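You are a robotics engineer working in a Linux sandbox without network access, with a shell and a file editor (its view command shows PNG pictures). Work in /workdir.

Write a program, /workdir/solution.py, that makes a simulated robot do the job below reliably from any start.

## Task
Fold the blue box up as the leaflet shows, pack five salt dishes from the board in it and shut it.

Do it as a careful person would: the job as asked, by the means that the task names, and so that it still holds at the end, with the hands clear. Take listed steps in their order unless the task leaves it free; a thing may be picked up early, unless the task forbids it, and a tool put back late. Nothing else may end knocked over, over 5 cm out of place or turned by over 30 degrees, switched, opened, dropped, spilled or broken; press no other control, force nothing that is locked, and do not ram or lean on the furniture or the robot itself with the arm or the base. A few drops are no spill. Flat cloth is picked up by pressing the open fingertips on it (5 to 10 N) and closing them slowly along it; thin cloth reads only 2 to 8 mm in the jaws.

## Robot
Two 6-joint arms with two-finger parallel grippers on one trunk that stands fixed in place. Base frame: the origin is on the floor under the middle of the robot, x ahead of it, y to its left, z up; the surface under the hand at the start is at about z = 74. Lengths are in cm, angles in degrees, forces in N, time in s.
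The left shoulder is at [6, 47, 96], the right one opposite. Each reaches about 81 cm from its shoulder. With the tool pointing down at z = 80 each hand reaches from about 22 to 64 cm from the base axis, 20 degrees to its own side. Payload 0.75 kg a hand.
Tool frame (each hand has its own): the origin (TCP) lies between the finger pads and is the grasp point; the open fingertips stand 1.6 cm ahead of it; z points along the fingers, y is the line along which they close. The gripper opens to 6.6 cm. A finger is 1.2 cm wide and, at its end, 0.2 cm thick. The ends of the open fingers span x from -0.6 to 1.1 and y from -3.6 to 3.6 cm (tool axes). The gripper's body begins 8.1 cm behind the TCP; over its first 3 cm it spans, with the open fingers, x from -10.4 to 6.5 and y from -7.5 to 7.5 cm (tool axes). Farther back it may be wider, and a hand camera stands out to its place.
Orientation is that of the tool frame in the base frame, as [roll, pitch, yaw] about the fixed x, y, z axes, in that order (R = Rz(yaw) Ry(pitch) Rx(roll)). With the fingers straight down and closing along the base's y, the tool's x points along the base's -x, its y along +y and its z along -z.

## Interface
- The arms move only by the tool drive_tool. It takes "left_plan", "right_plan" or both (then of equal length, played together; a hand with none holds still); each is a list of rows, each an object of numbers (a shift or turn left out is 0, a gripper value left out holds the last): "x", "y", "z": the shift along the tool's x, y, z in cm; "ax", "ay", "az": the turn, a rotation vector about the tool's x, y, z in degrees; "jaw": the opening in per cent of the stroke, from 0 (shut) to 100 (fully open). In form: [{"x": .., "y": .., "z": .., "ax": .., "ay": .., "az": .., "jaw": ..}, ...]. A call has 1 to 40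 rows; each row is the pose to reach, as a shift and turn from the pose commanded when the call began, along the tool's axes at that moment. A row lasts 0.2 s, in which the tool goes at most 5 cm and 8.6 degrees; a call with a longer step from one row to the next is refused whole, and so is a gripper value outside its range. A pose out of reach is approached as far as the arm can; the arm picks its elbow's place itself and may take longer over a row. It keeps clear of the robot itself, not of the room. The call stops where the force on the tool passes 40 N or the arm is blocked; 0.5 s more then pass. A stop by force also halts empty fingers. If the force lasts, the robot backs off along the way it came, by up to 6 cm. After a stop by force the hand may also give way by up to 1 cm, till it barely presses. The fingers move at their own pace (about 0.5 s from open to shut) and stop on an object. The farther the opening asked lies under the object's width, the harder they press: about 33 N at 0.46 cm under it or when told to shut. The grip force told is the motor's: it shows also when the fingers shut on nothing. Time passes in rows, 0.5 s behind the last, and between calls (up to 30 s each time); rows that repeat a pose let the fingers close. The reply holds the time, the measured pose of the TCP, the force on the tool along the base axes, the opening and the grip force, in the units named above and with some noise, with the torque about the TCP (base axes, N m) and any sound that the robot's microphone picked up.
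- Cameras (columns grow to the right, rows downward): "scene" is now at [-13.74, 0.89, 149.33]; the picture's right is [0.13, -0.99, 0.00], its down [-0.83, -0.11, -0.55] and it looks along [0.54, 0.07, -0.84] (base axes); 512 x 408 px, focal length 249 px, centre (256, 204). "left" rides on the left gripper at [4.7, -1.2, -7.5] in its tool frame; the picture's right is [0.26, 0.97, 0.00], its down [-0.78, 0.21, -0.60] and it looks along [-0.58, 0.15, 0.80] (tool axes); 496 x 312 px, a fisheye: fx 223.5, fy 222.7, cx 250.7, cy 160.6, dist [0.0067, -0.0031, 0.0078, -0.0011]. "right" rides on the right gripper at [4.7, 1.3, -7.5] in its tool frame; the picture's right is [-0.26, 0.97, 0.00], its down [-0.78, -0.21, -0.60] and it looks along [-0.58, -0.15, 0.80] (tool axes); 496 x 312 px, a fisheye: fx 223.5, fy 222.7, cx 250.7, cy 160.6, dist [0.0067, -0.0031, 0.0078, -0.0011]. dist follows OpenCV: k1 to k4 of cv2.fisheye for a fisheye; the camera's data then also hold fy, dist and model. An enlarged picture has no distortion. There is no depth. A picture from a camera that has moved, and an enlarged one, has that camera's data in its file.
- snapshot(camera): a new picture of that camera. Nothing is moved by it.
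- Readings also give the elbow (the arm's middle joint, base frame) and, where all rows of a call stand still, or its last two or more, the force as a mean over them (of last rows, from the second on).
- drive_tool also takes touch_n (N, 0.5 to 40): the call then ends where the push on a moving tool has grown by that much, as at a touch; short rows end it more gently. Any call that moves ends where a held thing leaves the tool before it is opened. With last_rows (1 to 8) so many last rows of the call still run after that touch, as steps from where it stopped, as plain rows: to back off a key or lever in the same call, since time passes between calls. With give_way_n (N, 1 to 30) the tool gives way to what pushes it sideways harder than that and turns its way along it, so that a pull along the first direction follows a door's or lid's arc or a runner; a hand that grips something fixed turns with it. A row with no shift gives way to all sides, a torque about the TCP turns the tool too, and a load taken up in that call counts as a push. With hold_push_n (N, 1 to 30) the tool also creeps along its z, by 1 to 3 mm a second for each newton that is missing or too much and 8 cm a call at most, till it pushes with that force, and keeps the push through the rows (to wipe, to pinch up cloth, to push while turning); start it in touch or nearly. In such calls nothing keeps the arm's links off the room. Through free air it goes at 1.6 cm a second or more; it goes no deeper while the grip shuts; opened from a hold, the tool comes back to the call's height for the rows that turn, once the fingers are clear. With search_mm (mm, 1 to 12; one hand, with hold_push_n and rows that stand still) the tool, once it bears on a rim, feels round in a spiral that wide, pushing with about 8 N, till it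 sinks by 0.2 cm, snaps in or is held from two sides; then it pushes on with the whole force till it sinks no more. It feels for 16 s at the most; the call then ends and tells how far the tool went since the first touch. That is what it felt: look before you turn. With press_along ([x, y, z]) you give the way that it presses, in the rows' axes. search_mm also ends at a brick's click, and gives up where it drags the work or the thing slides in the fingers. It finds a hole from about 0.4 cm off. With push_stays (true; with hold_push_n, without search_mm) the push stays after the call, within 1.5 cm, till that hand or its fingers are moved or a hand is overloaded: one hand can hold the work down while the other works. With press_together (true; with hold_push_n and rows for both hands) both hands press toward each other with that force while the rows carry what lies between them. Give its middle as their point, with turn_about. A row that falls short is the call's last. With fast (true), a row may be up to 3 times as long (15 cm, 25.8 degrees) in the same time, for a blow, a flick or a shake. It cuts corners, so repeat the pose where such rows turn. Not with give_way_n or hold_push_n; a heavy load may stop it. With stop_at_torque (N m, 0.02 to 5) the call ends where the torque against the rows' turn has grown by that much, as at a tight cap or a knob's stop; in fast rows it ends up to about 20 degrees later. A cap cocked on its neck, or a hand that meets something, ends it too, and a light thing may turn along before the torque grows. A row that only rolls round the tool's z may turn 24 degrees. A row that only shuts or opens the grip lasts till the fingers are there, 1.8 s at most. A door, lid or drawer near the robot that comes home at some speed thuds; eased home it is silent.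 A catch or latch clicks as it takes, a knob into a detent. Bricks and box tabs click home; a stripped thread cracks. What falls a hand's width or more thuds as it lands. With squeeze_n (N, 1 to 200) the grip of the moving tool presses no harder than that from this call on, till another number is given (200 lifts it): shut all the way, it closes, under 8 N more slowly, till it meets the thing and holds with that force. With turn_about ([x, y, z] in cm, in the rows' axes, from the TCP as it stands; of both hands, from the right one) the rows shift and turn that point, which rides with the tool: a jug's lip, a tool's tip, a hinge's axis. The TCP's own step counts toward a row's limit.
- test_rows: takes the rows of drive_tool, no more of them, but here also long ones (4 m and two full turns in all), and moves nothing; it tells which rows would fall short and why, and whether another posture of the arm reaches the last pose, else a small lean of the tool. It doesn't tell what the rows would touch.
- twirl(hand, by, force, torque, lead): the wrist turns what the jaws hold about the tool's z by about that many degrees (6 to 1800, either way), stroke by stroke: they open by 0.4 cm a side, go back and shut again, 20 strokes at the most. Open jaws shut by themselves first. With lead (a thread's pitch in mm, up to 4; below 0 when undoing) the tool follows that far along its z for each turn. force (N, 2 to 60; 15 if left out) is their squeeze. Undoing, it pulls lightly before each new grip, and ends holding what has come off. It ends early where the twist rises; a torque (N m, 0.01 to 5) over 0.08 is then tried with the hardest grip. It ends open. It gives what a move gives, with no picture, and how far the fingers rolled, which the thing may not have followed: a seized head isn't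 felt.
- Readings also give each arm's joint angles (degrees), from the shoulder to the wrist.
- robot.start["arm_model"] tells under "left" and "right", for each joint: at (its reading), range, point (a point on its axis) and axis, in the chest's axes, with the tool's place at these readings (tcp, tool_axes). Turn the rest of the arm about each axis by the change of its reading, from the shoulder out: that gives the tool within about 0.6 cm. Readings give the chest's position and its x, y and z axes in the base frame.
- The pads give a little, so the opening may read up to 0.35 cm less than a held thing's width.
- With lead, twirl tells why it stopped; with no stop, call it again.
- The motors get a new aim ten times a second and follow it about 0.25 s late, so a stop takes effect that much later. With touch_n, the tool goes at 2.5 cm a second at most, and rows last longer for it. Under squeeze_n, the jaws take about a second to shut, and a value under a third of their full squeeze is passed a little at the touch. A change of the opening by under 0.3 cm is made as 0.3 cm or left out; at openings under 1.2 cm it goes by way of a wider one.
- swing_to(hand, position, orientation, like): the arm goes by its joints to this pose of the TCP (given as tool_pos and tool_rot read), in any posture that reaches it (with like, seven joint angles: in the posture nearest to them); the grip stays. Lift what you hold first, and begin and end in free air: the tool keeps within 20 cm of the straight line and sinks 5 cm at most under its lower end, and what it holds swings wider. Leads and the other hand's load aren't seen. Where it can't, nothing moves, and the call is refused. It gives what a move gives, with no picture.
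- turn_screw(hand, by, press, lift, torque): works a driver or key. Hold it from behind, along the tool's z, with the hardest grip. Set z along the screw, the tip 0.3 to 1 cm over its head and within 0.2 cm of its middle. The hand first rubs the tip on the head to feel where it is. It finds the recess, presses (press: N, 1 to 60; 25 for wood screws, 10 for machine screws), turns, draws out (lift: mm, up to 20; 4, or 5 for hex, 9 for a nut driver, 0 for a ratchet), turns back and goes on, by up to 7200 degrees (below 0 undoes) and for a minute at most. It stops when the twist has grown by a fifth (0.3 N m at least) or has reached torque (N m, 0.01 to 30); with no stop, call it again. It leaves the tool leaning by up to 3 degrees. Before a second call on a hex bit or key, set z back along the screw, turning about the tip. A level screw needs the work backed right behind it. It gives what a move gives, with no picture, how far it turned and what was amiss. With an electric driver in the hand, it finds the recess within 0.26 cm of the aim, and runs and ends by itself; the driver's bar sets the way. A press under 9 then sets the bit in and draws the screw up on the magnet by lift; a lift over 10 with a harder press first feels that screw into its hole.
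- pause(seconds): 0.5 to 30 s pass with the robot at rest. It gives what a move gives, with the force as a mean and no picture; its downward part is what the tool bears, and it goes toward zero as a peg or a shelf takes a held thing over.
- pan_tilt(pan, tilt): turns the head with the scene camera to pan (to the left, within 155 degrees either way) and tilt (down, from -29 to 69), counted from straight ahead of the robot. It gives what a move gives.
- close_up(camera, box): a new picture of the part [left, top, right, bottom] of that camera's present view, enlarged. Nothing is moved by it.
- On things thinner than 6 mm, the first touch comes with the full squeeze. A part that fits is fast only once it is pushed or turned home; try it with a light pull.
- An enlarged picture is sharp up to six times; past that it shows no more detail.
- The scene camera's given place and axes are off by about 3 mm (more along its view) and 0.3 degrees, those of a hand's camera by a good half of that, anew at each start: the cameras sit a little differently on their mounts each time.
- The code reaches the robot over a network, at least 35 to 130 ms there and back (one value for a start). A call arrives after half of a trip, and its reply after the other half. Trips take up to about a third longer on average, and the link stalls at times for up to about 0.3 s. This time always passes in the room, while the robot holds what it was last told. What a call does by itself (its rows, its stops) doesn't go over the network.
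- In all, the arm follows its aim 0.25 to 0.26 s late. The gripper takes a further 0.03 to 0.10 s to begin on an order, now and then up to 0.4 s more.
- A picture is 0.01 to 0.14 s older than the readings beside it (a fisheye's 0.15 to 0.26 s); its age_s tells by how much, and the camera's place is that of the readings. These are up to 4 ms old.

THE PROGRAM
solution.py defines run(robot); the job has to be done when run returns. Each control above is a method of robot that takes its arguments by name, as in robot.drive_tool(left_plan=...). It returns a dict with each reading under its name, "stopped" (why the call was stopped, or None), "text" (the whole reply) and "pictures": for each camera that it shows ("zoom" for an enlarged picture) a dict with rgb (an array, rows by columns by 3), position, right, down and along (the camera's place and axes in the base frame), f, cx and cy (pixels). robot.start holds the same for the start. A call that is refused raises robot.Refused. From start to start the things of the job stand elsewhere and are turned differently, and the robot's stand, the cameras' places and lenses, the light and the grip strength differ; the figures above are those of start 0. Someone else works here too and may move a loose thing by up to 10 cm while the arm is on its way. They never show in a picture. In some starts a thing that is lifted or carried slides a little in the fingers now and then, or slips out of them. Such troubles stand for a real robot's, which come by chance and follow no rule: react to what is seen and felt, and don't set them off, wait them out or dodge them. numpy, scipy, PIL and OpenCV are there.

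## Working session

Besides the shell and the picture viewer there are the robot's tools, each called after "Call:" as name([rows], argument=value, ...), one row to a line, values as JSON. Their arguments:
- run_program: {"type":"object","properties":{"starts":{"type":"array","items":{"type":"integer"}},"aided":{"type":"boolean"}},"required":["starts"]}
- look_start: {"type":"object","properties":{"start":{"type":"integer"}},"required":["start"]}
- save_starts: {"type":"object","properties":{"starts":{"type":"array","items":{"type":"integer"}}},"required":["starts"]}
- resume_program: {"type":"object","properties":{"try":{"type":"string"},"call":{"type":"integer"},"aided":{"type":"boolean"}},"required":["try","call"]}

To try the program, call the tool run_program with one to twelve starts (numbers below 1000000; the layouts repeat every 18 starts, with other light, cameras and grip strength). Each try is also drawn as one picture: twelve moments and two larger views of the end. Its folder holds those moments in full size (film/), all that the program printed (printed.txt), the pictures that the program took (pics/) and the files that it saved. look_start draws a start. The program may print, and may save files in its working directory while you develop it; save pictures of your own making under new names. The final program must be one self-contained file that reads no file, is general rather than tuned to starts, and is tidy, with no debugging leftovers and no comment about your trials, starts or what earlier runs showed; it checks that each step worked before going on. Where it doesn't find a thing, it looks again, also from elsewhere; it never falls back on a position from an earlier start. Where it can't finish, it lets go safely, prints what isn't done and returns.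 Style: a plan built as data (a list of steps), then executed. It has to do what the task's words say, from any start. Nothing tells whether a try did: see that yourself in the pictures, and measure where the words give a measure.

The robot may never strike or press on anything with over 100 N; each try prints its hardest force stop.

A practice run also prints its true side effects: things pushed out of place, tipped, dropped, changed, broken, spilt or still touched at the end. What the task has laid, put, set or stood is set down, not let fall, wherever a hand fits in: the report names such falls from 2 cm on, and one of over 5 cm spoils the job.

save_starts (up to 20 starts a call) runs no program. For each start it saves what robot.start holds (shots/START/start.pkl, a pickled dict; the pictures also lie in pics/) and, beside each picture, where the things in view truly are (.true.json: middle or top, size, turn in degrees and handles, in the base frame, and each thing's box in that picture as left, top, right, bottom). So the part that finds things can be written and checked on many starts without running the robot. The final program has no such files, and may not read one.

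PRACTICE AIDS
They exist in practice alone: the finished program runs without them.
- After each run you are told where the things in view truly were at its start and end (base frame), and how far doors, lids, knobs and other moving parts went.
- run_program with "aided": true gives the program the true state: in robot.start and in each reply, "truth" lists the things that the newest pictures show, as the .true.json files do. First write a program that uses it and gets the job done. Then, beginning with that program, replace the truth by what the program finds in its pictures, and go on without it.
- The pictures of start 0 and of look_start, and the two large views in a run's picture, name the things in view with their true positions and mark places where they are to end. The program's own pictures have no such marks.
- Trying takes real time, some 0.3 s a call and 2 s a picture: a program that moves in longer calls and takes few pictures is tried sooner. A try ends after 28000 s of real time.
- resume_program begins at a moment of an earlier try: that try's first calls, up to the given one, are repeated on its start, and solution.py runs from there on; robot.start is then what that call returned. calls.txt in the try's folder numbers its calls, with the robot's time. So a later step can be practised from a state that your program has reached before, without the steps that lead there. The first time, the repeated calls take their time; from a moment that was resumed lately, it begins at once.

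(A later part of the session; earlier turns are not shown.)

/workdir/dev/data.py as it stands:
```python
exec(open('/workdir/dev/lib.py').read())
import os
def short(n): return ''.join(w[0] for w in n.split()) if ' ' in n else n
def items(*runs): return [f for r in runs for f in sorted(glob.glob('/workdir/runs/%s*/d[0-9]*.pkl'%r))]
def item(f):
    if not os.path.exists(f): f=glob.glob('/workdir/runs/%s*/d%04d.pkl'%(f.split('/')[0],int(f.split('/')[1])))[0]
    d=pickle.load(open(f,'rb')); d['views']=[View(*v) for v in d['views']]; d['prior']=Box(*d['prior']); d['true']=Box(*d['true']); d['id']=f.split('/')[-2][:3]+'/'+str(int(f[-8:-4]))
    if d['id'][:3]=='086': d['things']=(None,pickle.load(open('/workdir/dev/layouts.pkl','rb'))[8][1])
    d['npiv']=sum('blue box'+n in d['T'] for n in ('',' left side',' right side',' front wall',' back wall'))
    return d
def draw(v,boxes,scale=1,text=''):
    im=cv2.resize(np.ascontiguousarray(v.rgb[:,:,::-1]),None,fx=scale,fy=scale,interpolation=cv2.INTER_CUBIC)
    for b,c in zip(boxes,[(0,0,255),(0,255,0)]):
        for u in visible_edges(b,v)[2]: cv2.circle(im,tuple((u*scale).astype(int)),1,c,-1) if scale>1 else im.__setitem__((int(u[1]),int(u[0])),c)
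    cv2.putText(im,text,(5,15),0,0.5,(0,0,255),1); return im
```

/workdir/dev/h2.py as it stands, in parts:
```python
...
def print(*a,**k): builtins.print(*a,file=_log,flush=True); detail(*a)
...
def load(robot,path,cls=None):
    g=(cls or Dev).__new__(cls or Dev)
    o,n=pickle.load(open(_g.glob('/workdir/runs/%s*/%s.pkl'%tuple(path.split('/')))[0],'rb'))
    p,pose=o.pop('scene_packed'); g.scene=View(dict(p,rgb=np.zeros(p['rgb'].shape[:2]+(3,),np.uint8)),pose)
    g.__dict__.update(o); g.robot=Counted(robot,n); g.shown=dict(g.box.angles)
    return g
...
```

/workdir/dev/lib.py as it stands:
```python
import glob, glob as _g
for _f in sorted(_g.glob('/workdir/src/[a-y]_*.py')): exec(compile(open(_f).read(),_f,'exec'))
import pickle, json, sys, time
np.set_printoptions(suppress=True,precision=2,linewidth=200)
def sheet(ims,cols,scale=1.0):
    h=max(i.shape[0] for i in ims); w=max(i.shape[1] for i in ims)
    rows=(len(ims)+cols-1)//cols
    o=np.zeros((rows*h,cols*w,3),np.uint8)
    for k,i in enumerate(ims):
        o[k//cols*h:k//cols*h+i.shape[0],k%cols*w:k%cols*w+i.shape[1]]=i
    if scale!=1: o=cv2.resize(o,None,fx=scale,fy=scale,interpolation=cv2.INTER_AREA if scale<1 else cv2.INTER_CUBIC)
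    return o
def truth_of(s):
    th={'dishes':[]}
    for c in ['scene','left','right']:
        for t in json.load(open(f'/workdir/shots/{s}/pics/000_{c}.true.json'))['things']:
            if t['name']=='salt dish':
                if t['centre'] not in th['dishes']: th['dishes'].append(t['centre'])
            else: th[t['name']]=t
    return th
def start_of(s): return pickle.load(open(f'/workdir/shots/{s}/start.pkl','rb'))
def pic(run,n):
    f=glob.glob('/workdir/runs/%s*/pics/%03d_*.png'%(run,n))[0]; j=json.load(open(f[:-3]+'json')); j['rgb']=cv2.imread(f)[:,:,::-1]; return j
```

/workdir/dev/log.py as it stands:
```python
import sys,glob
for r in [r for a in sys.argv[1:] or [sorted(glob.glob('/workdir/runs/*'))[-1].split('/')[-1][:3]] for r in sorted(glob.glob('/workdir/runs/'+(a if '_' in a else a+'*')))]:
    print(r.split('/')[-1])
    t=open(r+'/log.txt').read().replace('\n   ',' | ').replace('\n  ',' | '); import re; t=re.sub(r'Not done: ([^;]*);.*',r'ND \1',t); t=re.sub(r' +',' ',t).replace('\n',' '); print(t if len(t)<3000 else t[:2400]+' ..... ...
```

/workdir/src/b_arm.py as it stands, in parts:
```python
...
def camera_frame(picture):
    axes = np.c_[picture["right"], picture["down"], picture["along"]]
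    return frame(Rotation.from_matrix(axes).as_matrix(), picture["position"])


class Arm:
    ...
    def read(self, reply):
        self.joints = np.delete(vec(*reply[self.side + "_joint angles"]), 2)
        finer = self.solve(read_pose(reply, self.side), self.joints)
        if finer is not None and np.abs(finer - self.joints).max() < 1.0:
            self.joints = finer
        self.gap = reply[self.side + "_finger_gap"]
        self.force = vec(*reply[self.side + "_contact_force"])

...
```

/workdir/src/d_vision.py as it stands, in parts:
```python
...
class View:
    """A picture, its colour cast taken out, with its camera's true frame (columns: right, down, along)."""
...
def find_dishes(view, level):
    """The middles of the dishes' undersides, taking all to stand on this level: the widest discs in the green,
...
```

```bash
cd /workdir; python3 dev/log.py
```

```text
094_start0
 box (29.6 -12.8 -12) board [38. 16.] 76.0 leaflet [ 64.5 -13.5] -14.0 5 1.peel_side c48 | [56] (31.6 -14.7 -12) | [65] (33.2 -16.6 -12) | [86] rs=19 2.fold_side c86 | [99] rs=54 3.crease_by_lever c99 | [133] ls=18 4.fold_side c133 | [152] ls=95 lfe=-42 lbe=-42 5.fold_side c152 | [173] rs=96 rfe=-45 rbe=-45 6.fold_ear c173 | [194] rs=91 rbe=88 7.fold_ear c194 | [209] rfe=73 | [224] rfe=89 8.fold_ear c224 | [239] (33.7 -17.2 -1) ls=92 lbe=57 | [252] (32.3 -16.5 -7) ls=88 lbe=86 9.fold_ear c252 | [266] (34.9 -15.1 4) ls=92 lfe=80 10.crease_by_lever c269 | [292] (35.2 -14.8 5) front=20 ls=87 11.raise_front c292 | [309] front=38 lfe=83 | [322] front=49 12.roll_front c322 | NOTE 341 click, click | [348] front=89 top=81 inner=98 ls=90 lfe=90 ERR top 70/81 13.crease_back c348 | [363] back=19 14.raise_back c363 | [385] back=50 lid=35 ERR top 70/81 15.fold_wing c385 | [416] (35.6 -13.3 -90) rw=92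 16.fold_wing c416 | [425] top=85 inner=94 ERR top 73/85 | [438] (35.5 -12.8 -88) top=89 inner=90 lw=88 ERR top 73/89 inner 102/90 17.fold_tuck c438 | [442] (35.5 -12.6 -88) | [447] lid=29 | [459] back=35 tuck=67 ERR top 72/89 18.pack_dish c459 | dishes 5+0 | dishes 4+1  19.pack_dish c485 | [488] ERR top 72/89 | dishes 3+2  20.pack_dish c506 | [509] ERR top 72/89 | dishes 2+3  21.pack_dish c528 | [531] ERR top 73/89 | [552] ERR top 73/89 | dishes 1+4  22.pack_dish c571 | [574] ERR top 72/89 | dishes 0+5  23.shut_lid c593 | [595] ERR top 72/89 | [609] back=91 lid=62 lbe=90 | [634] (36.3 -12.3 -89) back=53 lid=47 tuck=54 ERR tuck -5/54 top 73/89 lid 66/47 back 38/53 | [636] ERR tuck -8/54 top 75/89 lid 66/47 | [639] ERR top 75/89 inner 100/90 lid 64/47 tuck -9/54 back 40/52 | [649] back=90 lid=63 ERR top 75/89 tuck -9/54 | [674] (37.4 -12.8 -89) lid=49 ERR tuck -5/54 top 74/89 lid 62/49 | [679] back=52 ERR top 76/89 lid 62/48 tuck -5/54 | [689] back=90 lid=64 ERR top 76/88 tuck 9/54 | NOTE 698 r2 r force | [711] (38.9 -11.8 -87) lid=48 tuck=67 rw=89 ERR top 77/88 | [713] back=52 | [727] (39.1 -11.6 -88) back=89 lid=64 ERR top 77/88 rbe 79/89 | [752] (40.1 -11.9 -86) lid=49 tuck=56 ERR tuck -4/56 top 77/88 lid 63/49 | right slide -0.0 [-7, 15] | [755] ERR top 77/88 tuck -4/56 lid 61/49 | [763] back=51 | [769] ERR top 75/87 lid 60/48 tuck 1/56 | [779] back=89 lid=67 ERR top 75/87 tuck 4/56 | [799] (36.4 -14.3 -87) back=55 lid=50 tuck=67 Could not shut the lid: it does not stay as it should. Not done: shut the lid cpu 96 of 131 
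094_start13
 box (33.9 -14.4 28) board [44. 21.5] 94.0 leaflet [ 63.5 -12. ] -8.0 5 1.peel_side c48 | [78] rs=26 2.fold_side c78 | [90] rs=52 3.crease_by_lever c90 | [124] ls=21 4.fold_side c124 | NOTE 134 r34 l force | [144] (35.2 -17.6 2) ls=90 lfe=-24 lbe=-24 5.fold_side c144 | [165] rs=96 rfe=-45 rbe=-45 6.fold_ear c165 | [186] rs=92 rbe=89 7.fold_ear c186 | [201] rs=88 rfe=73 | [216] rfe=90 8.fold_ear c216 | [231] (32.1 -16.0 -9) lbe=82 9.fold_ear c231 | [244] (32.9 -15.5 -7) lfe=88 10.crease_by_lever c244 | [254] rs=92 | [276] front=23 11.raise_front c276 | [293] front=42 12.roll_front c293 | NOTE 334 click, click | [341] front=89 top=80 inner=99 13.crease_back c341 | [356] back=17 14.raise_back c356 | [378] back=50 lid=35 lbe=86 15.fold_wing c378 | [409] top=83 inner=96 rw=92 16.fold_wing c409 | [417] (35.1 -12.1 -90) top=87 inner=92 | [430] (35.1 -11.7 -89) back=46 lw=93 ERR pose 0.60 0.2 top 102/88 17.fold_tuck c430 | [433] (35.1 -11.6 -89) | [438] (35.0 -11.4 -89) | [450] (34.9 -11.3 -91) lid=29 tuck=69 ERR top 100/88 18.pack_dish c450 | dishes 5+0 | [456] ERR top 100/88 front 99/89 | [474] back=33 | [478] ERR top 100/88 front 99/89 | dishes 4+1  19.pack_dish c497 | [500] ERR top 100/88 front 99/89 | dishes 3+2  20.pack_dish c519 | [522] ERR top 100/88 front 99/89 | dishes 2+3  21.pack_dish c541 | [544] ERR top 100/88 front 99/89 | dishes 1+4  22.pack_dish c563 | [566] ERR top 100/88 front 99/89 | dishes 0+5  23.shut_lid c584 | [586] ERR top 100/88 front 99/89 | [590] (35.0 -11.9 -91) ERR top 100/88 | [600] (35.0 -11.4 -91) back=91 lid=61 lbe=90 ERR front 99/89 top 100/88 | [620] (35.8 -12.3 -94) lid=44 ERR tuck 58/69 top 101/87 | [622] back=56 ERR tuck 56/69 top 102/87 front 99/89 | [626] back=51 lid=41 ERR top 101/87 front 99/89 | [636] back=90 lid=64 ERR top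 99/87 | [661] (36.5 -13.3 -96) back=86 lid=88 tuck=89 ERR top 99/87 lid 95/88 The box is folded, packed and shut. cpu 70 of 100 
094_start16
 box (32.2 -14.1 -13) board [40.5 16.5] 87.0 leaflet [61.5 -8. ] -12.0 5 1.peel_side c48 | [78] rs=20 2.fold_side c78 | [91] rs=55 3.crease_by_lever c91 | [124] ls=20 4.fold_side c124 | [143] ls=95 lfe=-43 lbe=-43 5.fold_side c143 | [164] rs=96 rfe=-45 rbe=-45 6.fold_ear c164 | [184] rs=90 rbe=87 7.fold_ear c184 | [198] rfe=73 | [213] rfe=90 8.fold_ear c213 | [229] (27.7 -13.4 -25) ls=89 lbe=70 | [254] (31.3 -16.6 -7) lbe=88 9.fold_ear c254 | [268] (32.8 -15.8 1) lfe=84 10.crease_by_lever c268 | left pin 0.1 [[-7.3, 4.0], -50, 12, 0] | [301] front=19 11.raise_front c301 | [319] front=46 12.roll_front c319 | NOTE 339 click, click | [346] front=89 top=81 inner=98 lfe=90 ERR top 69/81 13.crease_back c346 | [361] back=18 14.raise_back c361 | [384] back=49 lid=38 15.fold_wing c384 | [415] (35.6 -12.8 -90) rw=92 ERR top 72/82 tuck 12/-1 MISFIT 14 | [420] MISFIT 15 | [425] MISFIT 13 16.fold_wing c425 | [429] ERR top 72/83 | [434] top=85 inner=94 | [447] (35.5 -12.0 -86) top=90 inner=88 lw=88 ERR top 72/90 inner 101/88 17.fold_tuck c447 | [455] lid=32 | [466] tuck=66 18.pack_dish c466 | dishes 5+0 | [491] back=36 | dishes 4+1  19.pack_dish c492 | [495] ERR top 74/91 inner 102/88 | dishes 3+2  20.pack_dish c513 | [516] ERR top 74/91 inner 102/88 | dishes 2+3  21.pack_dish c534 | [537] ERR top 74/91 inner 102/88 | dishes 1+4  22.pack_dish c556 | [559] ERR top 74/91 inner 101/88 | dishes 0+5  23.shut_lid c577 | [579] ERR top 75/91 inner 101/88 | [593] (35.5 -11.5 -86) back=90 lid=62 | [617] lid=48 tuck=54 ERR tuck -4/54 top 75/91 inner 99/88 lid 58/48 | [619] ERR tuck -4/54 top 75/91 inner 99/88 | [624] back=52 ERR top 75/91 inner 99/88 tuck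 -4/54 | [634] back=90 lid=64 | NOTE 653 right hand out of reach, approached as far as the arm can: r | trouble the right hand cannot reach its way | [660] (36.6 -12.1 -83) back=66 lid=58 ERR tuck 8/55 top 74/90 inner 99/88 | NOTE 665 r24 r force | NOTE 667 r25 r force | NOTE 670 r3 r force | trouble the right hand meets too much force | [678] (40.2 -12.6 -86) back=15 lid=48 tuck=66 ERR tuck 32/66 lid 70/48 top 77/90 inner 99/88 back -4/15 | [683] ERR tuck 31/66 lid 70/48 top 76/90 back -4/15 | right slide 0.1 [-3, 15] | [686] ERR top 76/90 back -4/15 lid 70/48 | right lowering -0.0 [0, 0] | [696] ERR top 76/89 back -4/15 | [701] ERR tuck 34/66 lid 69/47 back -4/15 | NOTE 702 r7 r force | NOTE 704 r6 r force | NOTE 706 r12 r force | trouble the right hand meets too much force | [714] ERR top 76/89 tuck 32/66 lid 59/47 | NOTE 721 r2 r force | [730] (35.7 -13.4 -86) back=91 lid=54 lbe=93 ERR top 76/89 lid 64/54 tuck 32/66 MISFIT 15 | [731] MISFIT 14 | [732] ERR top 75/89 tuck 31/66 | NOTE 739 r2 r force | NOTE 741 r4 r force | NOTE 743 r7 r force | trouble the right hand meets too much force | [751] (36.2 -12.2 -86) back=52 tuck=61 ERR top 75/89 Could not shut the lid: the right hand meets too much force. Not done: shut the lid cpu 99 of 136 
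094_start21
 box (32.9 -27.6 18) board [41. 6.] 66.0 leaflet [ 62.5 -19. ] 10.0 5 0.push_board c48 | dishes 5+0 | wished [3.6 8. ] board [44. 13.] 66.0 true [40.6, 6.3] 66.0 1.peel_side c57 | [65] (32.2 -20.8 19) | [86] rs=26 2.fold_side c86 | [99] rs=53 3.crease_by_lever c99 | [132] ls=20 4.fold_side c132 | NOTE 143 r4 l force | [153] (34.9 -17.8 2) ls=94 lfe=-39 lbe=-39 5.fold_side c153 | [174] rs=96 rfe=-45 rbe=-45 6.fold_ear c174 | [195] rs=92 rbe=90 7.fold_ear c195 | [209] rs=89 rfe=73 | [224] rfe=90 8.fold_ear c224 | [239] (28.6 -13.1 -26) ls=91 lbe=32 | [244] rs=92 | [266] (33.2 -17.2 -3) lbe=87 9.fold_ear c266 | [280] (33.7 -16.4 1) lfe=87 10.crease_by_lever c280 | [312] front=24 11.raise_front c312 | [330] front=44 12.roll_front c330 | NOTE 370 click, click | [377] front=89 top=79 inner=99 ERR top 73/79 inner 80/99 13.crease_back c377 | [381] ERR inner 78/99 | [392] back=15 14.raise_back c392 | [413] back=49 lid=37 15.fold_wing c413 | [415] ERR inner 81/99 | [430] top=82 inner=97 | [443] (35.3 -13.1 -89) top=87 inner=92 rw=92 16.fold_wing c443 | [466] (34.9 -12.8 -87) lw=89 ERR top 97/87 inner 77/92 17.fold_tuck c466 | [486] lid=29 tuck=68 ERR inner 77/91 18.pack_dish c486 | [493] ERR top 99/88 inner 78/91 | [511] back=37 | dishes 4+1  19.pack_dish c512 | [515] ERR inner 78/91 | dishes 3+2  20.pack_dish c534 | [537] ERR inner 78/91 | dishes 2+3  21.pack_dish c556 | [559] ERR inner 78/91 | dishes 1+4  22.pack_dish c578 | [581] ERR inner 78/91 | dishes 0+5  23.shut_lid c600 | [602] ERR inner 78/91 | [606] (34.7 -13.3 -88) | [616] (34.8 -12.8 -89) back=90 lid=62 lbe=90 | NOTE 627 r11 l force | NOTE 632 r2 r force | [645] (35.8 -13.5 -90) back=56 lid=48 tuck=62 ERR tuck -15/62 top 97/87 inner 77/92 | [650] back=52 ERR top 97/87 inner 77/92 tuck -6/62 | [660] back=90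 lid=64 | [685] (37.1 -15.5 -92) back=53 lid=53 tuck=73 ERR tuck 90/73 top 99/87 inner 78/92 lid 40/53 back 65/53 | [687] ERR tuck 90/73 top 99/87 inner 78/92 lid 42/52 | [691] ERR top 97/87 inner 78/92 rfe 101/90 tuck 88/73 | [701] (37.4 -15.4 -88) back=84 lid=69 ERR inner 77/92 tuck 87/73 rfe 102/90 | [726] (38.2 -15.3 -83) back=52 lid=52 tuck=58 ERR tuck 51/58 inner 75/92 lid 63/52 rfe 104/90 back 44/52 | [729] ERR inner 75/92 rfe 104/90 | [733] ERR inner 75/92 rfe 104/90 lid 63/52 | [743] (38.6 -15.2 -76) back=90 lid=65 ERR inner 76/92 rfe 105/90 | [768] (39.1 -14.9 -70) back=52 lid=52 rw=89 ERR tuck -2/58 lid 62/52 inner 63/92 rfe 105/90 back 46/52 | trouble the right hand has no room for its work Could not shut the lid: the right hand has no room for its work. 24.push_board c772 | wished [-1.6 -3.7] board [42.5 9.5] 66.0 true None | [783] lbe=87 ERR lid 64/52 tuck -2/58 Not done: shut the lid cpu 93 of 126 
094_start28
 box (33.3 -27.2 -20) board [42.5 6.5] 177.0 leaflet [ 63. -17.5] -12.0 5 0.push_board c48 | dishes 5+0 | wished [0.3 5.2] board [42.5 11. ] 177.0 true [42.7, 6.7] -3.0 1.peel_side c57 | [86] rs=16 2.fold_side c86 | [99] rs=55 3.crease_by_lever c99 | [133] ls=23 4.fold_side c133 | left overbend 0.3 [1.0, 24, 12, -3] | NOTE 143 r33 l force | NOTE 145 r18 l force | [156] ls=95 lfe=-42 lbe=-42 5.fold_side c156 | [160] (34.8 -20.2 -2) | [177] rs=96 rfe=-45 rbe=-45 6.fold_ear c177 | [192] rs=91 rbe=89 ERR rbe 96/89 7.fold_ear c192 | [207] rfe=74 | [222] rfe=88 8.fold_ear c222 | [237] (31.3 -17.1 -19) ls=92 lbe=58 | [262] (33.6 -16.5 -13) ls=90 lbe=83 9.fold_ear c262 | [276] (36.1 -15.9 -4) lfe=82 10.crease_by_lever c276 | [293] lfe=90 | [308] front=8 ls=80 ERR ls 96/80 11.raise_front c308 | [325] (35.3 -17.9 -4) front=26 | [344] front=46 12.roll_front c344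 | left holder 0.2 [3.5, [4.5, 9.0], -25, 24] | NOTE 366 click, click | [373] front=89 top=81 inner=98 ls=91 ERR top 75/81 13.crease_back c373 | [388] back=17 14.raise_back c388 | [410] back=49 lid=36 lbe=87 ERR tuck -9/1 15.fold_wing c410 | [441] top=85 inner=94 rw=90 ERR top 75/85 16.fold_wing c441 | [463] (35.1 -12.1 -87) lw=88 17.fold_tuck c463 | [471] back=46 lid=32 | [483] tuck=66 18.pack_dish c483 | [489] back=30 | dishes 4+1  19.pack_dish c508 | dishes 3+2  20.pack_dish c529 | dishes 2+3  21.pack_dish c551 | dishes 1+4  22.pack_dish c573 | dishes 0+5  23.shut_lid c595 | [611] back=91 lid=65 lbe=90 ERR pose 0.48 2.0 tuck 46/66 | [636] (35.3 -10.9 -83) back=54 lid=48 tuck=60 ERR tuck -13/60 lid 86/48 back 33/54 MISFIT 16 | [641] MISFIT 15 | [646] MISFIT 19 | [650] MISFIT 22 | [651] MISFIT 19 | [652] MISFIT 22 | [656] ERR lid 81/47 tuck -11/60 back 35/52 MISFIT 42 | [657] ERR lid 57/47 tuck -9/60 MISFIT 10 | [658] ERR tuck -6/60 | [668] (35.2 -10.5 -76) back=88 lid=67 ERR tuck 3/60 lbe 75/89 | [693] (35.8 -10.2 -74) back=54 lid=48 ERR tuck 51/59 top 75/86 | right slide 0.0 [-7, 15] | [698] ERR top 75/86 tuck 48/59 | [706] back=51 | [722] (35.7 -13.2 -87) back=91 lid=64 | [747] (36.3 -13.6 -86) back=56 lid=48 tuck=63 ERR tuck -18/63 lid 89/48 back 34/56 MISFIT 13 | [753] back=52 ERR lid 85/47 tuck -12/63 back 32/52 MISFIT 34 | [754] ERR lid 61/47 tuck -12/63 | [765] (35.0 -12.8 -77) back=82 lid=69 ERR pose 0.51 0.0 tuck -9/63 lbe 75/89 MISFIT 13 | [790] (34.7 -12.7 -74) back=52 lid=49 tuck=52 ERR tuck 12/52 | [807] back=91 lid=63 ERR top 75/85 tuck 11/52 lbe 75/91 | NOTE 816 r2 r force | NOTE 818 r4 r force | [831] (36.4 -15.2 -73) back=55 lid=52 tuck=64 ERR tuck 57/64 lid 61/52 Could not shut the lid: it does not stay as it should. Not done: shut the lid cpu 113 of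 153 
094_start4
 box (42.7 -26.0 13) board [54. 2.5] 88.0 leaflet [ 72. -18.5] -6.0 5 0.push_board c48 | dishes 5+0 | wished [0.2 7.7] board [54.5 9. ] 90.0 true [54.3, 2.6] -91.0 1.peel_side c56 | [64] (35.2 -21.4 14) | [85] rs=20 2.fold_side c85 | [98] rs=51 3.crease_by_lever c98 | [132] (34.6 -17.2 3) ls=22 4.fold_side c132 | NOTE 143 r34 l force | [153] ls=76 lfe=-10 lbe=-10 | [166] ls=94 lfe=-38 lbe=-38 5.fold_side c166 | [187] rs=96 rfe=-45 rbe=-45 6.fold_ear c187 | [207] rs=90 rbe=88 7.fold_ear c207 | [222] rfe=74 | [237] rfe=90 8.fold_ear c237 | [252] (33.5 -16.6 -1) lbe=56 | [265] (32.7 -16.1 -5) ls=88 lbe=88 9.fold_ear c265 | [279] (33.8 -15.7 -0) ls=92 lfe=84 10.crease_by_lever c279 | [311] (36.1 -16.6 4) front=21 rs=92 11.raise_front c311 | [329] front=49 12.roll_front c329 | NOTE 352 click, click | [359] front=89 top=81 inner=98 lfe=90 ERR top 68/81 inner 82/98 | NOTE 362 r7 r force | [432] (33.5 -14.9 -4) top=93 ERR top 84/93 13.crease_back c437 | [441] inner=86 ERR inner 102/86 | [452] top=88 inner=91 back=17 14.raise_back c452 | [474] back=50 lid=37 15.fold_wing c474 | [476] ERR inner 102/92 | [492] ERR inner 104/92 | [505] rw=91 16.fold_wing c505 | [527] (35.5 -12.5 -86) lw=89 17.fold_tuck c527 | [536] lid=33 | [548] lid=29 tuck=67 18.pack_dish c548 | [573] back=37 | dishes 4+1  19.pack_dish c574 | dishes 3+2  20.pack_dish c596 | dishes 2+3  21.pack_dish c617 | dishes 1+4  22.pack_dish c639 | dishes 0+5  23.shut_lid c661 | [677] back=91 lid=65 | [702] (36.1 -12.7 -87) back=87 lid=95 tuck=84 ERR rw 115/91 24.push_board c702 | dishes 0+0 | wished [-0. -4.8] board [54.5 4.5] 90.0 true None The box is folded, packed and shut. cpu 77 of 109 
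```

```bash
cd /workdir; for s in 0 4 13 16 21 28; do echo == $s; sed -n '/^23.shut_lid/,$p' runs/094_start$s/detail.txt | grep -v ERR | head -13 | cut -c1-130; done; cat dev/sheet.py
```

```text
== 0
23.shut_lid c593
   right lowering 1.5 [0, 0]
   left guiding 1.4 [15, 0, -90, 45]
  [605] p45 held back=91 lid=56 lbe=90 tip [ 3.43 -0.42  5.15] F [-4. -7. -6.] gap 6.60
  [607] p46 held lid=62 tip [ 3.4  -0.06  4.77] F [-3. -4. -8.] gap 6.58
  [609] back=91 lid=62 lbe=90
  [615] p47 held lid=58 tuck=101 tip [-4.56  0.15  5.58] F [ 11.  -9. -11.] gap 0.00
  [617] p48 held tuck=96 tip [3.26 0.18 5.14] F [-12. -12.  20.] gap 6.60
  [619] p49 held lid=61 tuck=92 tip [3.21 0.42 5.15] F [-13. -16.  26.] gap 6.60
  [622] p50 held lid=76 tuck=54 tip [3.5  0.41 3.81] F [-11. -10.  13.] gap 6.60
  [624] p51 held tuck=51 tip [3.46 0.45 3.58] F [-13. -14.  19.] gap 6.60
  [626] p52 held lid=79 tip [3.39 0.55 3.5 ] F [-4. -7. 20.] gap 6.60
   right lowering 1.5 [0, 0]
== 4
23.shut_lid c661
   right lowering 1.0 [-15, 0]
   left guiding 1.5 [5, 0, -90, 45]
  [673] p68 held back=91 lid=59 tip [ 3.55 -1.04  4.89] F [-2. -4. -8.] gap 6.59
  [675] p69 held lid=64 tip [ 3.42 -0.61  4.63] F [-11.  -8.   9.] gap 6.59
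  [677] back=91 lid=65
  [683] p70 held tuck=113 tip [-4.54 -0.06  5.57] F [-11.  19.   8.] gap 0.00
  [685] p71 held back=87 lid=74 tuck=106 tip [ 3.95 -0.34  4.21] F [-13. -10.  10.] gap 6.59
  [687] p72 held lid=81 tuck=101 tip [ 4.08 -0.16  3.8 ] F [-12. -13.  12.] gap 6.57
  [690] p73 held lid=86 tuck=91 tip [ 3.86 -0.11  3.24] F [-12. -11.  10.] gap 6.59
  [692] p74 held lid=92 tuck=88 tip [ 3.86 -0.11  2.69] F [-10.  -9.  10.] gap 6.59
  [694] p75 held lid=95 tuck=84 tip [ 3.85 -0.12  2.31] F [-10.  -9.   9.] gap 6.59
24.push_board c702
== 13
23.shut_lid c584
   right lowering 1.2 [0, 0]
   left guiding 1.5 [15, 0, -90, 45]
  [596] p54 held back=90 lid=53 lbe=90 tip [ 3.2  -0.51  5.38] F [-0. -1. -8.] gap 6.60
  [598] p55 held lid=61 tip [ 3.07 -0.25  4.85] F [-9. -7.  8.] gap 6.60
  [606] p56 held tuck=110 tip [-4.63  0.14  5.54] F [-1.  8. -8.] gap 0.00
  [608] p57 held tuck=112 tip [3.3  0.16 4.9 ] F [-11. -12.  18.] gap 6.60
  [610] p58 held lid=64 tuck=120 tip [3.18 0.26 4.77] F [-12. -12.  19.] gap 6.60
  [613] p59 held lid=73 tuck=73 tip [3.71 0.64 4.  ] F [-11. -20.  21.] gap 6.57
   right lowering 1.5 [0, 0]
   left guiding 1.5 [15, 0, -90, 45]
  [632] p60 held lid=54 tuck=69 tip [ 3.28 -0.57  5.2 ] F [ -1.  -2. -10.] gap 6.60
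  [634] p61 held lid=64 tip [ 3.2  -0.37  4.62] F [-8. -6.  8.] gap 6.60
== 16
23.shut_lid c577
   right lowering 1.0 [0, 0]
   left guiding 1.5 [5, 0, -90, 45]
  [589] p43 held back=91 lid=56 rbe=90 tip [ 3.11 -0.64  5.14] F [-2. -3. -7.] gap 6.60
  [591] p44 held lid=63 tip [ 3.1  -0.35  4.71] F [-2. -3. -6.] gap 6.58
  [593] (35.5 -11.5 -86) back=90 lid=62
  [598] p45 held lid=58 tuck=97 tip [-4.6   0.24  5.76] F [ 12. -11. -12.] gap 0.00
  [600] p46 held tuck=92 lbe=90 tip [3.43 0.13 5.01] F [-12. -15.  20.] gap 6.60
  [602] p47 held lid=61 tuck=90 tip [3.37 0.33 5.01] F [-13. -17.  24.] gap 6.60
  [605] p48 held lid=77 tuck=56 tip [3.47 0.34 3.66] F [-11. -11.  11.] gap 6.58
  [607] p49 held tuck=52 tip [3.41 0.35 3.44] F [-11. -12.  17.] gap 6.60
  [609] p50 held lid=80 tip [3.38 0.37 3.38] F [ -5. -11.  17.] gap 6.58
   right lowering 1.0 [15, 180]
== 21
23.shut_lid c600
   right lowering 1.3 [0, 0]
   left guiding 1.3 [15, 0, -90, 45]
  [606] (34.7 -13.3 -88) 
  [612] p51 held back=89 lid=59 lbe=90 tip [ 3.23 -0.65  4.85] F [-4. -3. -7.] gap 6.58
  [614] p52 held lid=63 tip [ 3.24 -0.56  4.61] F [-4. -3. -5.] gap 6.59
  [616] (34.8 -12.8 -89) back=90 lid=62 lbe=90
  [622] p53 held lid=60 tuck=112 tip [-4.6   0.11  5.58] F [  4.  -2. -10.] gap 0.00
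  [624] p54 held tuck=118 tip [3.38 0.04 4.85] F [-11. -12.  19.] gap 6.59
  [626] p55 held lid=72 tuck=130 tip [3.32 0.15 4.25] F [-12. -11.  14.] gap 6.59
  NOTE 627 r11 l force
  [631] p56 held lid=78 tuck=68 tip [3.76 0.16 3.49] F [ -9. -16.  17.] gap 6.57
  NOTE 632 r2 r force
== 28
23.shut_lid c595
   right lowering 1.3 [0, 0]
   left guiding 1.5 [15, -4, -90, 52]
  [607] p44 held back=91 lid=57 lbe=90 tip [ 3.34 -0.45  5.17] F [-2. -5. -6.] gap 6.59
  [609] p45 held lid=64 tip [ 3.18 -0.44  4.62] F [-8. -6.  7.] gap 6.59
  [617] p46 held tuck=109 tip [-4.59 -3.87  5.49] F [  5.  -3. -12.] gap 0.00
  [619] p47 held  tip [ 3.26 -0.05  4.73] F [-11. -10.  17.] gap 6.59
  [621] p48 held  tip [3.2  0.16 4.82] F [-11. -14.  22.] gap 6.59
  [624] p49 held lid=80 tuck=62 tip [3.53 0.04 3.54] F [ -9. -10.  12.] gap 6.59
  [626] p50 held  tip [3.43 0.17 3.48] F [-13. -15.  21.] gap 6.57
  [628] p51 held  tip [3.4  0.31 3.47] F [-12. -15.  23.] gap 6.59
  [641]  MISFIT 15
  [646]  MISFIT 19
exec(open('/workdir/dev/lib.py').read())
import glob
run=sorted(glob.glob('/workdir/runs/*'))[-1] if len(sys.argv)<2 or sys.argv[1]=='-' else '/workdir/runs/'+sys.argv[1]
f=sorted(glob.glob(run+'/p[0-9]*.png'))
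if len(sys.argv)>2: f=[run+'/p%03d.png'%int(i) for i in sys.argv[2].split(',')]
if not f: cv2.imwrite('/workdir/v/a.png',np.zeros((8,8,3),np.uint8))
if f: cv2.imwrite('/workdir/v/a.png',sheet([cv2.imread(x) for x in f],4 if len(f)>6 else 3,0.75 if len(f)>6 else 0.9))
print(run)
```

View /workdir/runs/094_start28/film.png

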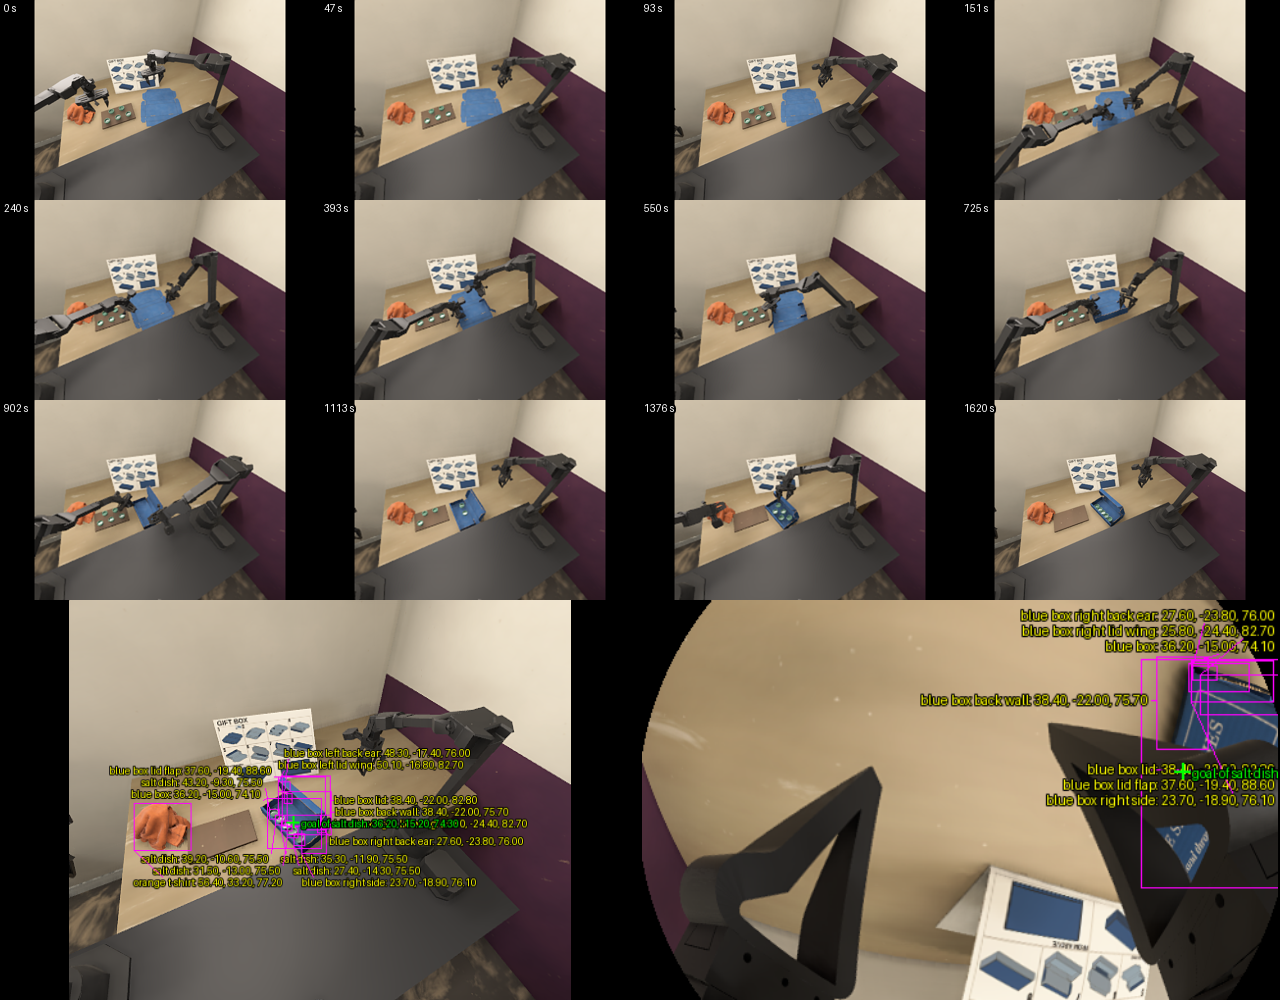

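```bash
cd /workdir; cat > /tmp/a.py <<'E'
exec(open('/workdir/dev/lib.py').read())
for r in sorted(glob.glob('/workdir/runs/094*')):
    last=None; o=[]
    for f in sorted(glob.glob(r+'/d0*.pkl')):
        d=pickle.load(open(f,'rb')); t=d['T'].get('board')
        if t and (last is None or np.linalg.norm(np.array(t['centre'])-last)>0.3): last=np.array(t['centre']); o.append('%s %s %s'%(f[-8:-4],t['centre'][:2],t.get('yaw')))
    print(r[-10:],o)
r='094_start28'; last=None
for f in sorted(glob.glob('/workdir/runs/%s/pics/*_zoom.png'%r))[3:]:
    n=int(f.split('/')[-1][:3]); p=pic(r,n); v=View(p,camera_frame(p)); D=find_dishes(v,75.2); D=[d for d in D if d[1]>-3]
    if D:
        d=min(D,key=lambda d:d[1]+0.1*d[0])
        if last is None or np.linalg.norm(d-last)>0.7: print(n,d[:2],len(D),end=' | '); last=d
E
python3 /tmp/a.py; cat dev/ev.py
```

```text
094_start0 ['0228 [38.0, 16.1] -103.0']
94_start13 ['0456 [43.4, 21.6] -86.0']
94_start16 ['0218 [41.5, 16.7] -93.0']
94_start21 ['0228 [43.6, 13.3] 67.0']
94_start28 ['0118 [43.0, 11.6] -3.0']
094_start4 ['0241 [55.1, 9.0] -92.0']
61 [38.09 -1.07] 5 | 71 [38.39  3.78] 5 | 145 [38.28  3.03] 1 | 158 [38.42  3.77] 1 | 525 [46.9   7.52] 1 | 541 [38.43  3.9 ] 5 | 563 [46.1   7.45] 4 | 607 [46.55 15.4 ] 2 | 630 [39.26 19.81] 1 | exec(open('/workdir/dev/data.py').read())
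opt=dict(a.split('=') for a in sys.argv[1:] if '=' in a); runs=[a for a in sys.argv[1:] if '=' not in a]
for k,v in opt.items():
    if k.isupper(): globals()[k]=eval(v)
def evid(d,nv=9): return [Evidence(v,d['prior'].pose[:3,3],apply(d['things'][1],LEAFLET_OUTLINE)) for v in d['views'][:nv]]
def one(f):
    d=item(f); t=time.process_time(); prior=d['prior']; ex=d['expect'] or {}
    if opt.get('only') and not ex: return
    rng=np.random.default_rng(int(d['id'][4:]))
    if 'jump' in opt: prior=Box(prior.pose@frame(rot_z(rng.normal()*5),(*(unit(rng.normal(size=2))*float(opt['jump'])),0)),prior.angles)
    if 'noise' in opt: prior=prior.folded({n:a+rng.normal()*float(opt['noise']) for n,a in prior.angles.items() if abs(a)>3}); ex={n:a+rng.normal()*4*float(opt['noise']) for n,a in ex.items()}
    if 'fail' in opt:
        st=[x for x in PLAN if x.name==d['step']][0]
        if ex or all(abs(prior.angles[n]-a)<8 for n,a in st.expect.items()): return
        ex=st.expect
    E=evid(d,int(opt.get('nv',9 if ex else 1))); b=follow_box(prior,E,ex); mf=E[0].misfit(b)
    if mf>14: print('far',d['id'],round(mf)); b=follow_box(b,E,ex,True)
    if apart(b.pose,prior.pose)[0]>2.5: b=follow_box(b,E,ex)
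    pass; T=d['true']; e=inverse(T.pose)@b.pose
    return d['id'],np.r_[e[:2,3],rotvec(e[:3,:3])[2]]*(d['npiv']>2),{n:(b.angles[n],T.angles[n]) for n in d['known']},time.process_time()-t,list(ex),mf
if __name__=='__main__':
    import multiprocessing as mp
    F=[f for r in runs for f in (items(r) if '/' not in r else [r])]
    with mp.Pool(2) as p: R=[r for r in p.map(one,F,1) if r]
    P=np.array([r[1] for r in R]); print(len(R),'pose mean',P.mean(0),'sd',P.std(0),'max',np.abs(P).max(0),'cpu %.2f'%np.mean([r[3] for r in R]),'misfit',np.percentile([r[5] for r in R],[50,90,100]).round())
    print(' '.join('%s %.1f'%(short(n),np.sqrt(np.mean([(r[2][n][0]-r[2][n][1])**2 for r in R if n in r[2]] or [0]))) for n in CREASES))
    lim=float(opt.get('lim',4)); out=[]
    for i,p,A,_,ex,_ in R:
        t=['%s%s %.0f/%.0f'%(short(n),'*'*(n in ex),*v) for n,v in A.items() if abs(v[0]-v[1])>lim]+(['pose %s'%p] if np.abs(p*(1,1,0.22)).max()>0.06*lim else [])
        if t: out.append(i+' '+' '.join(t))
    print(len(out),'; '.join(out)[:3000])
```

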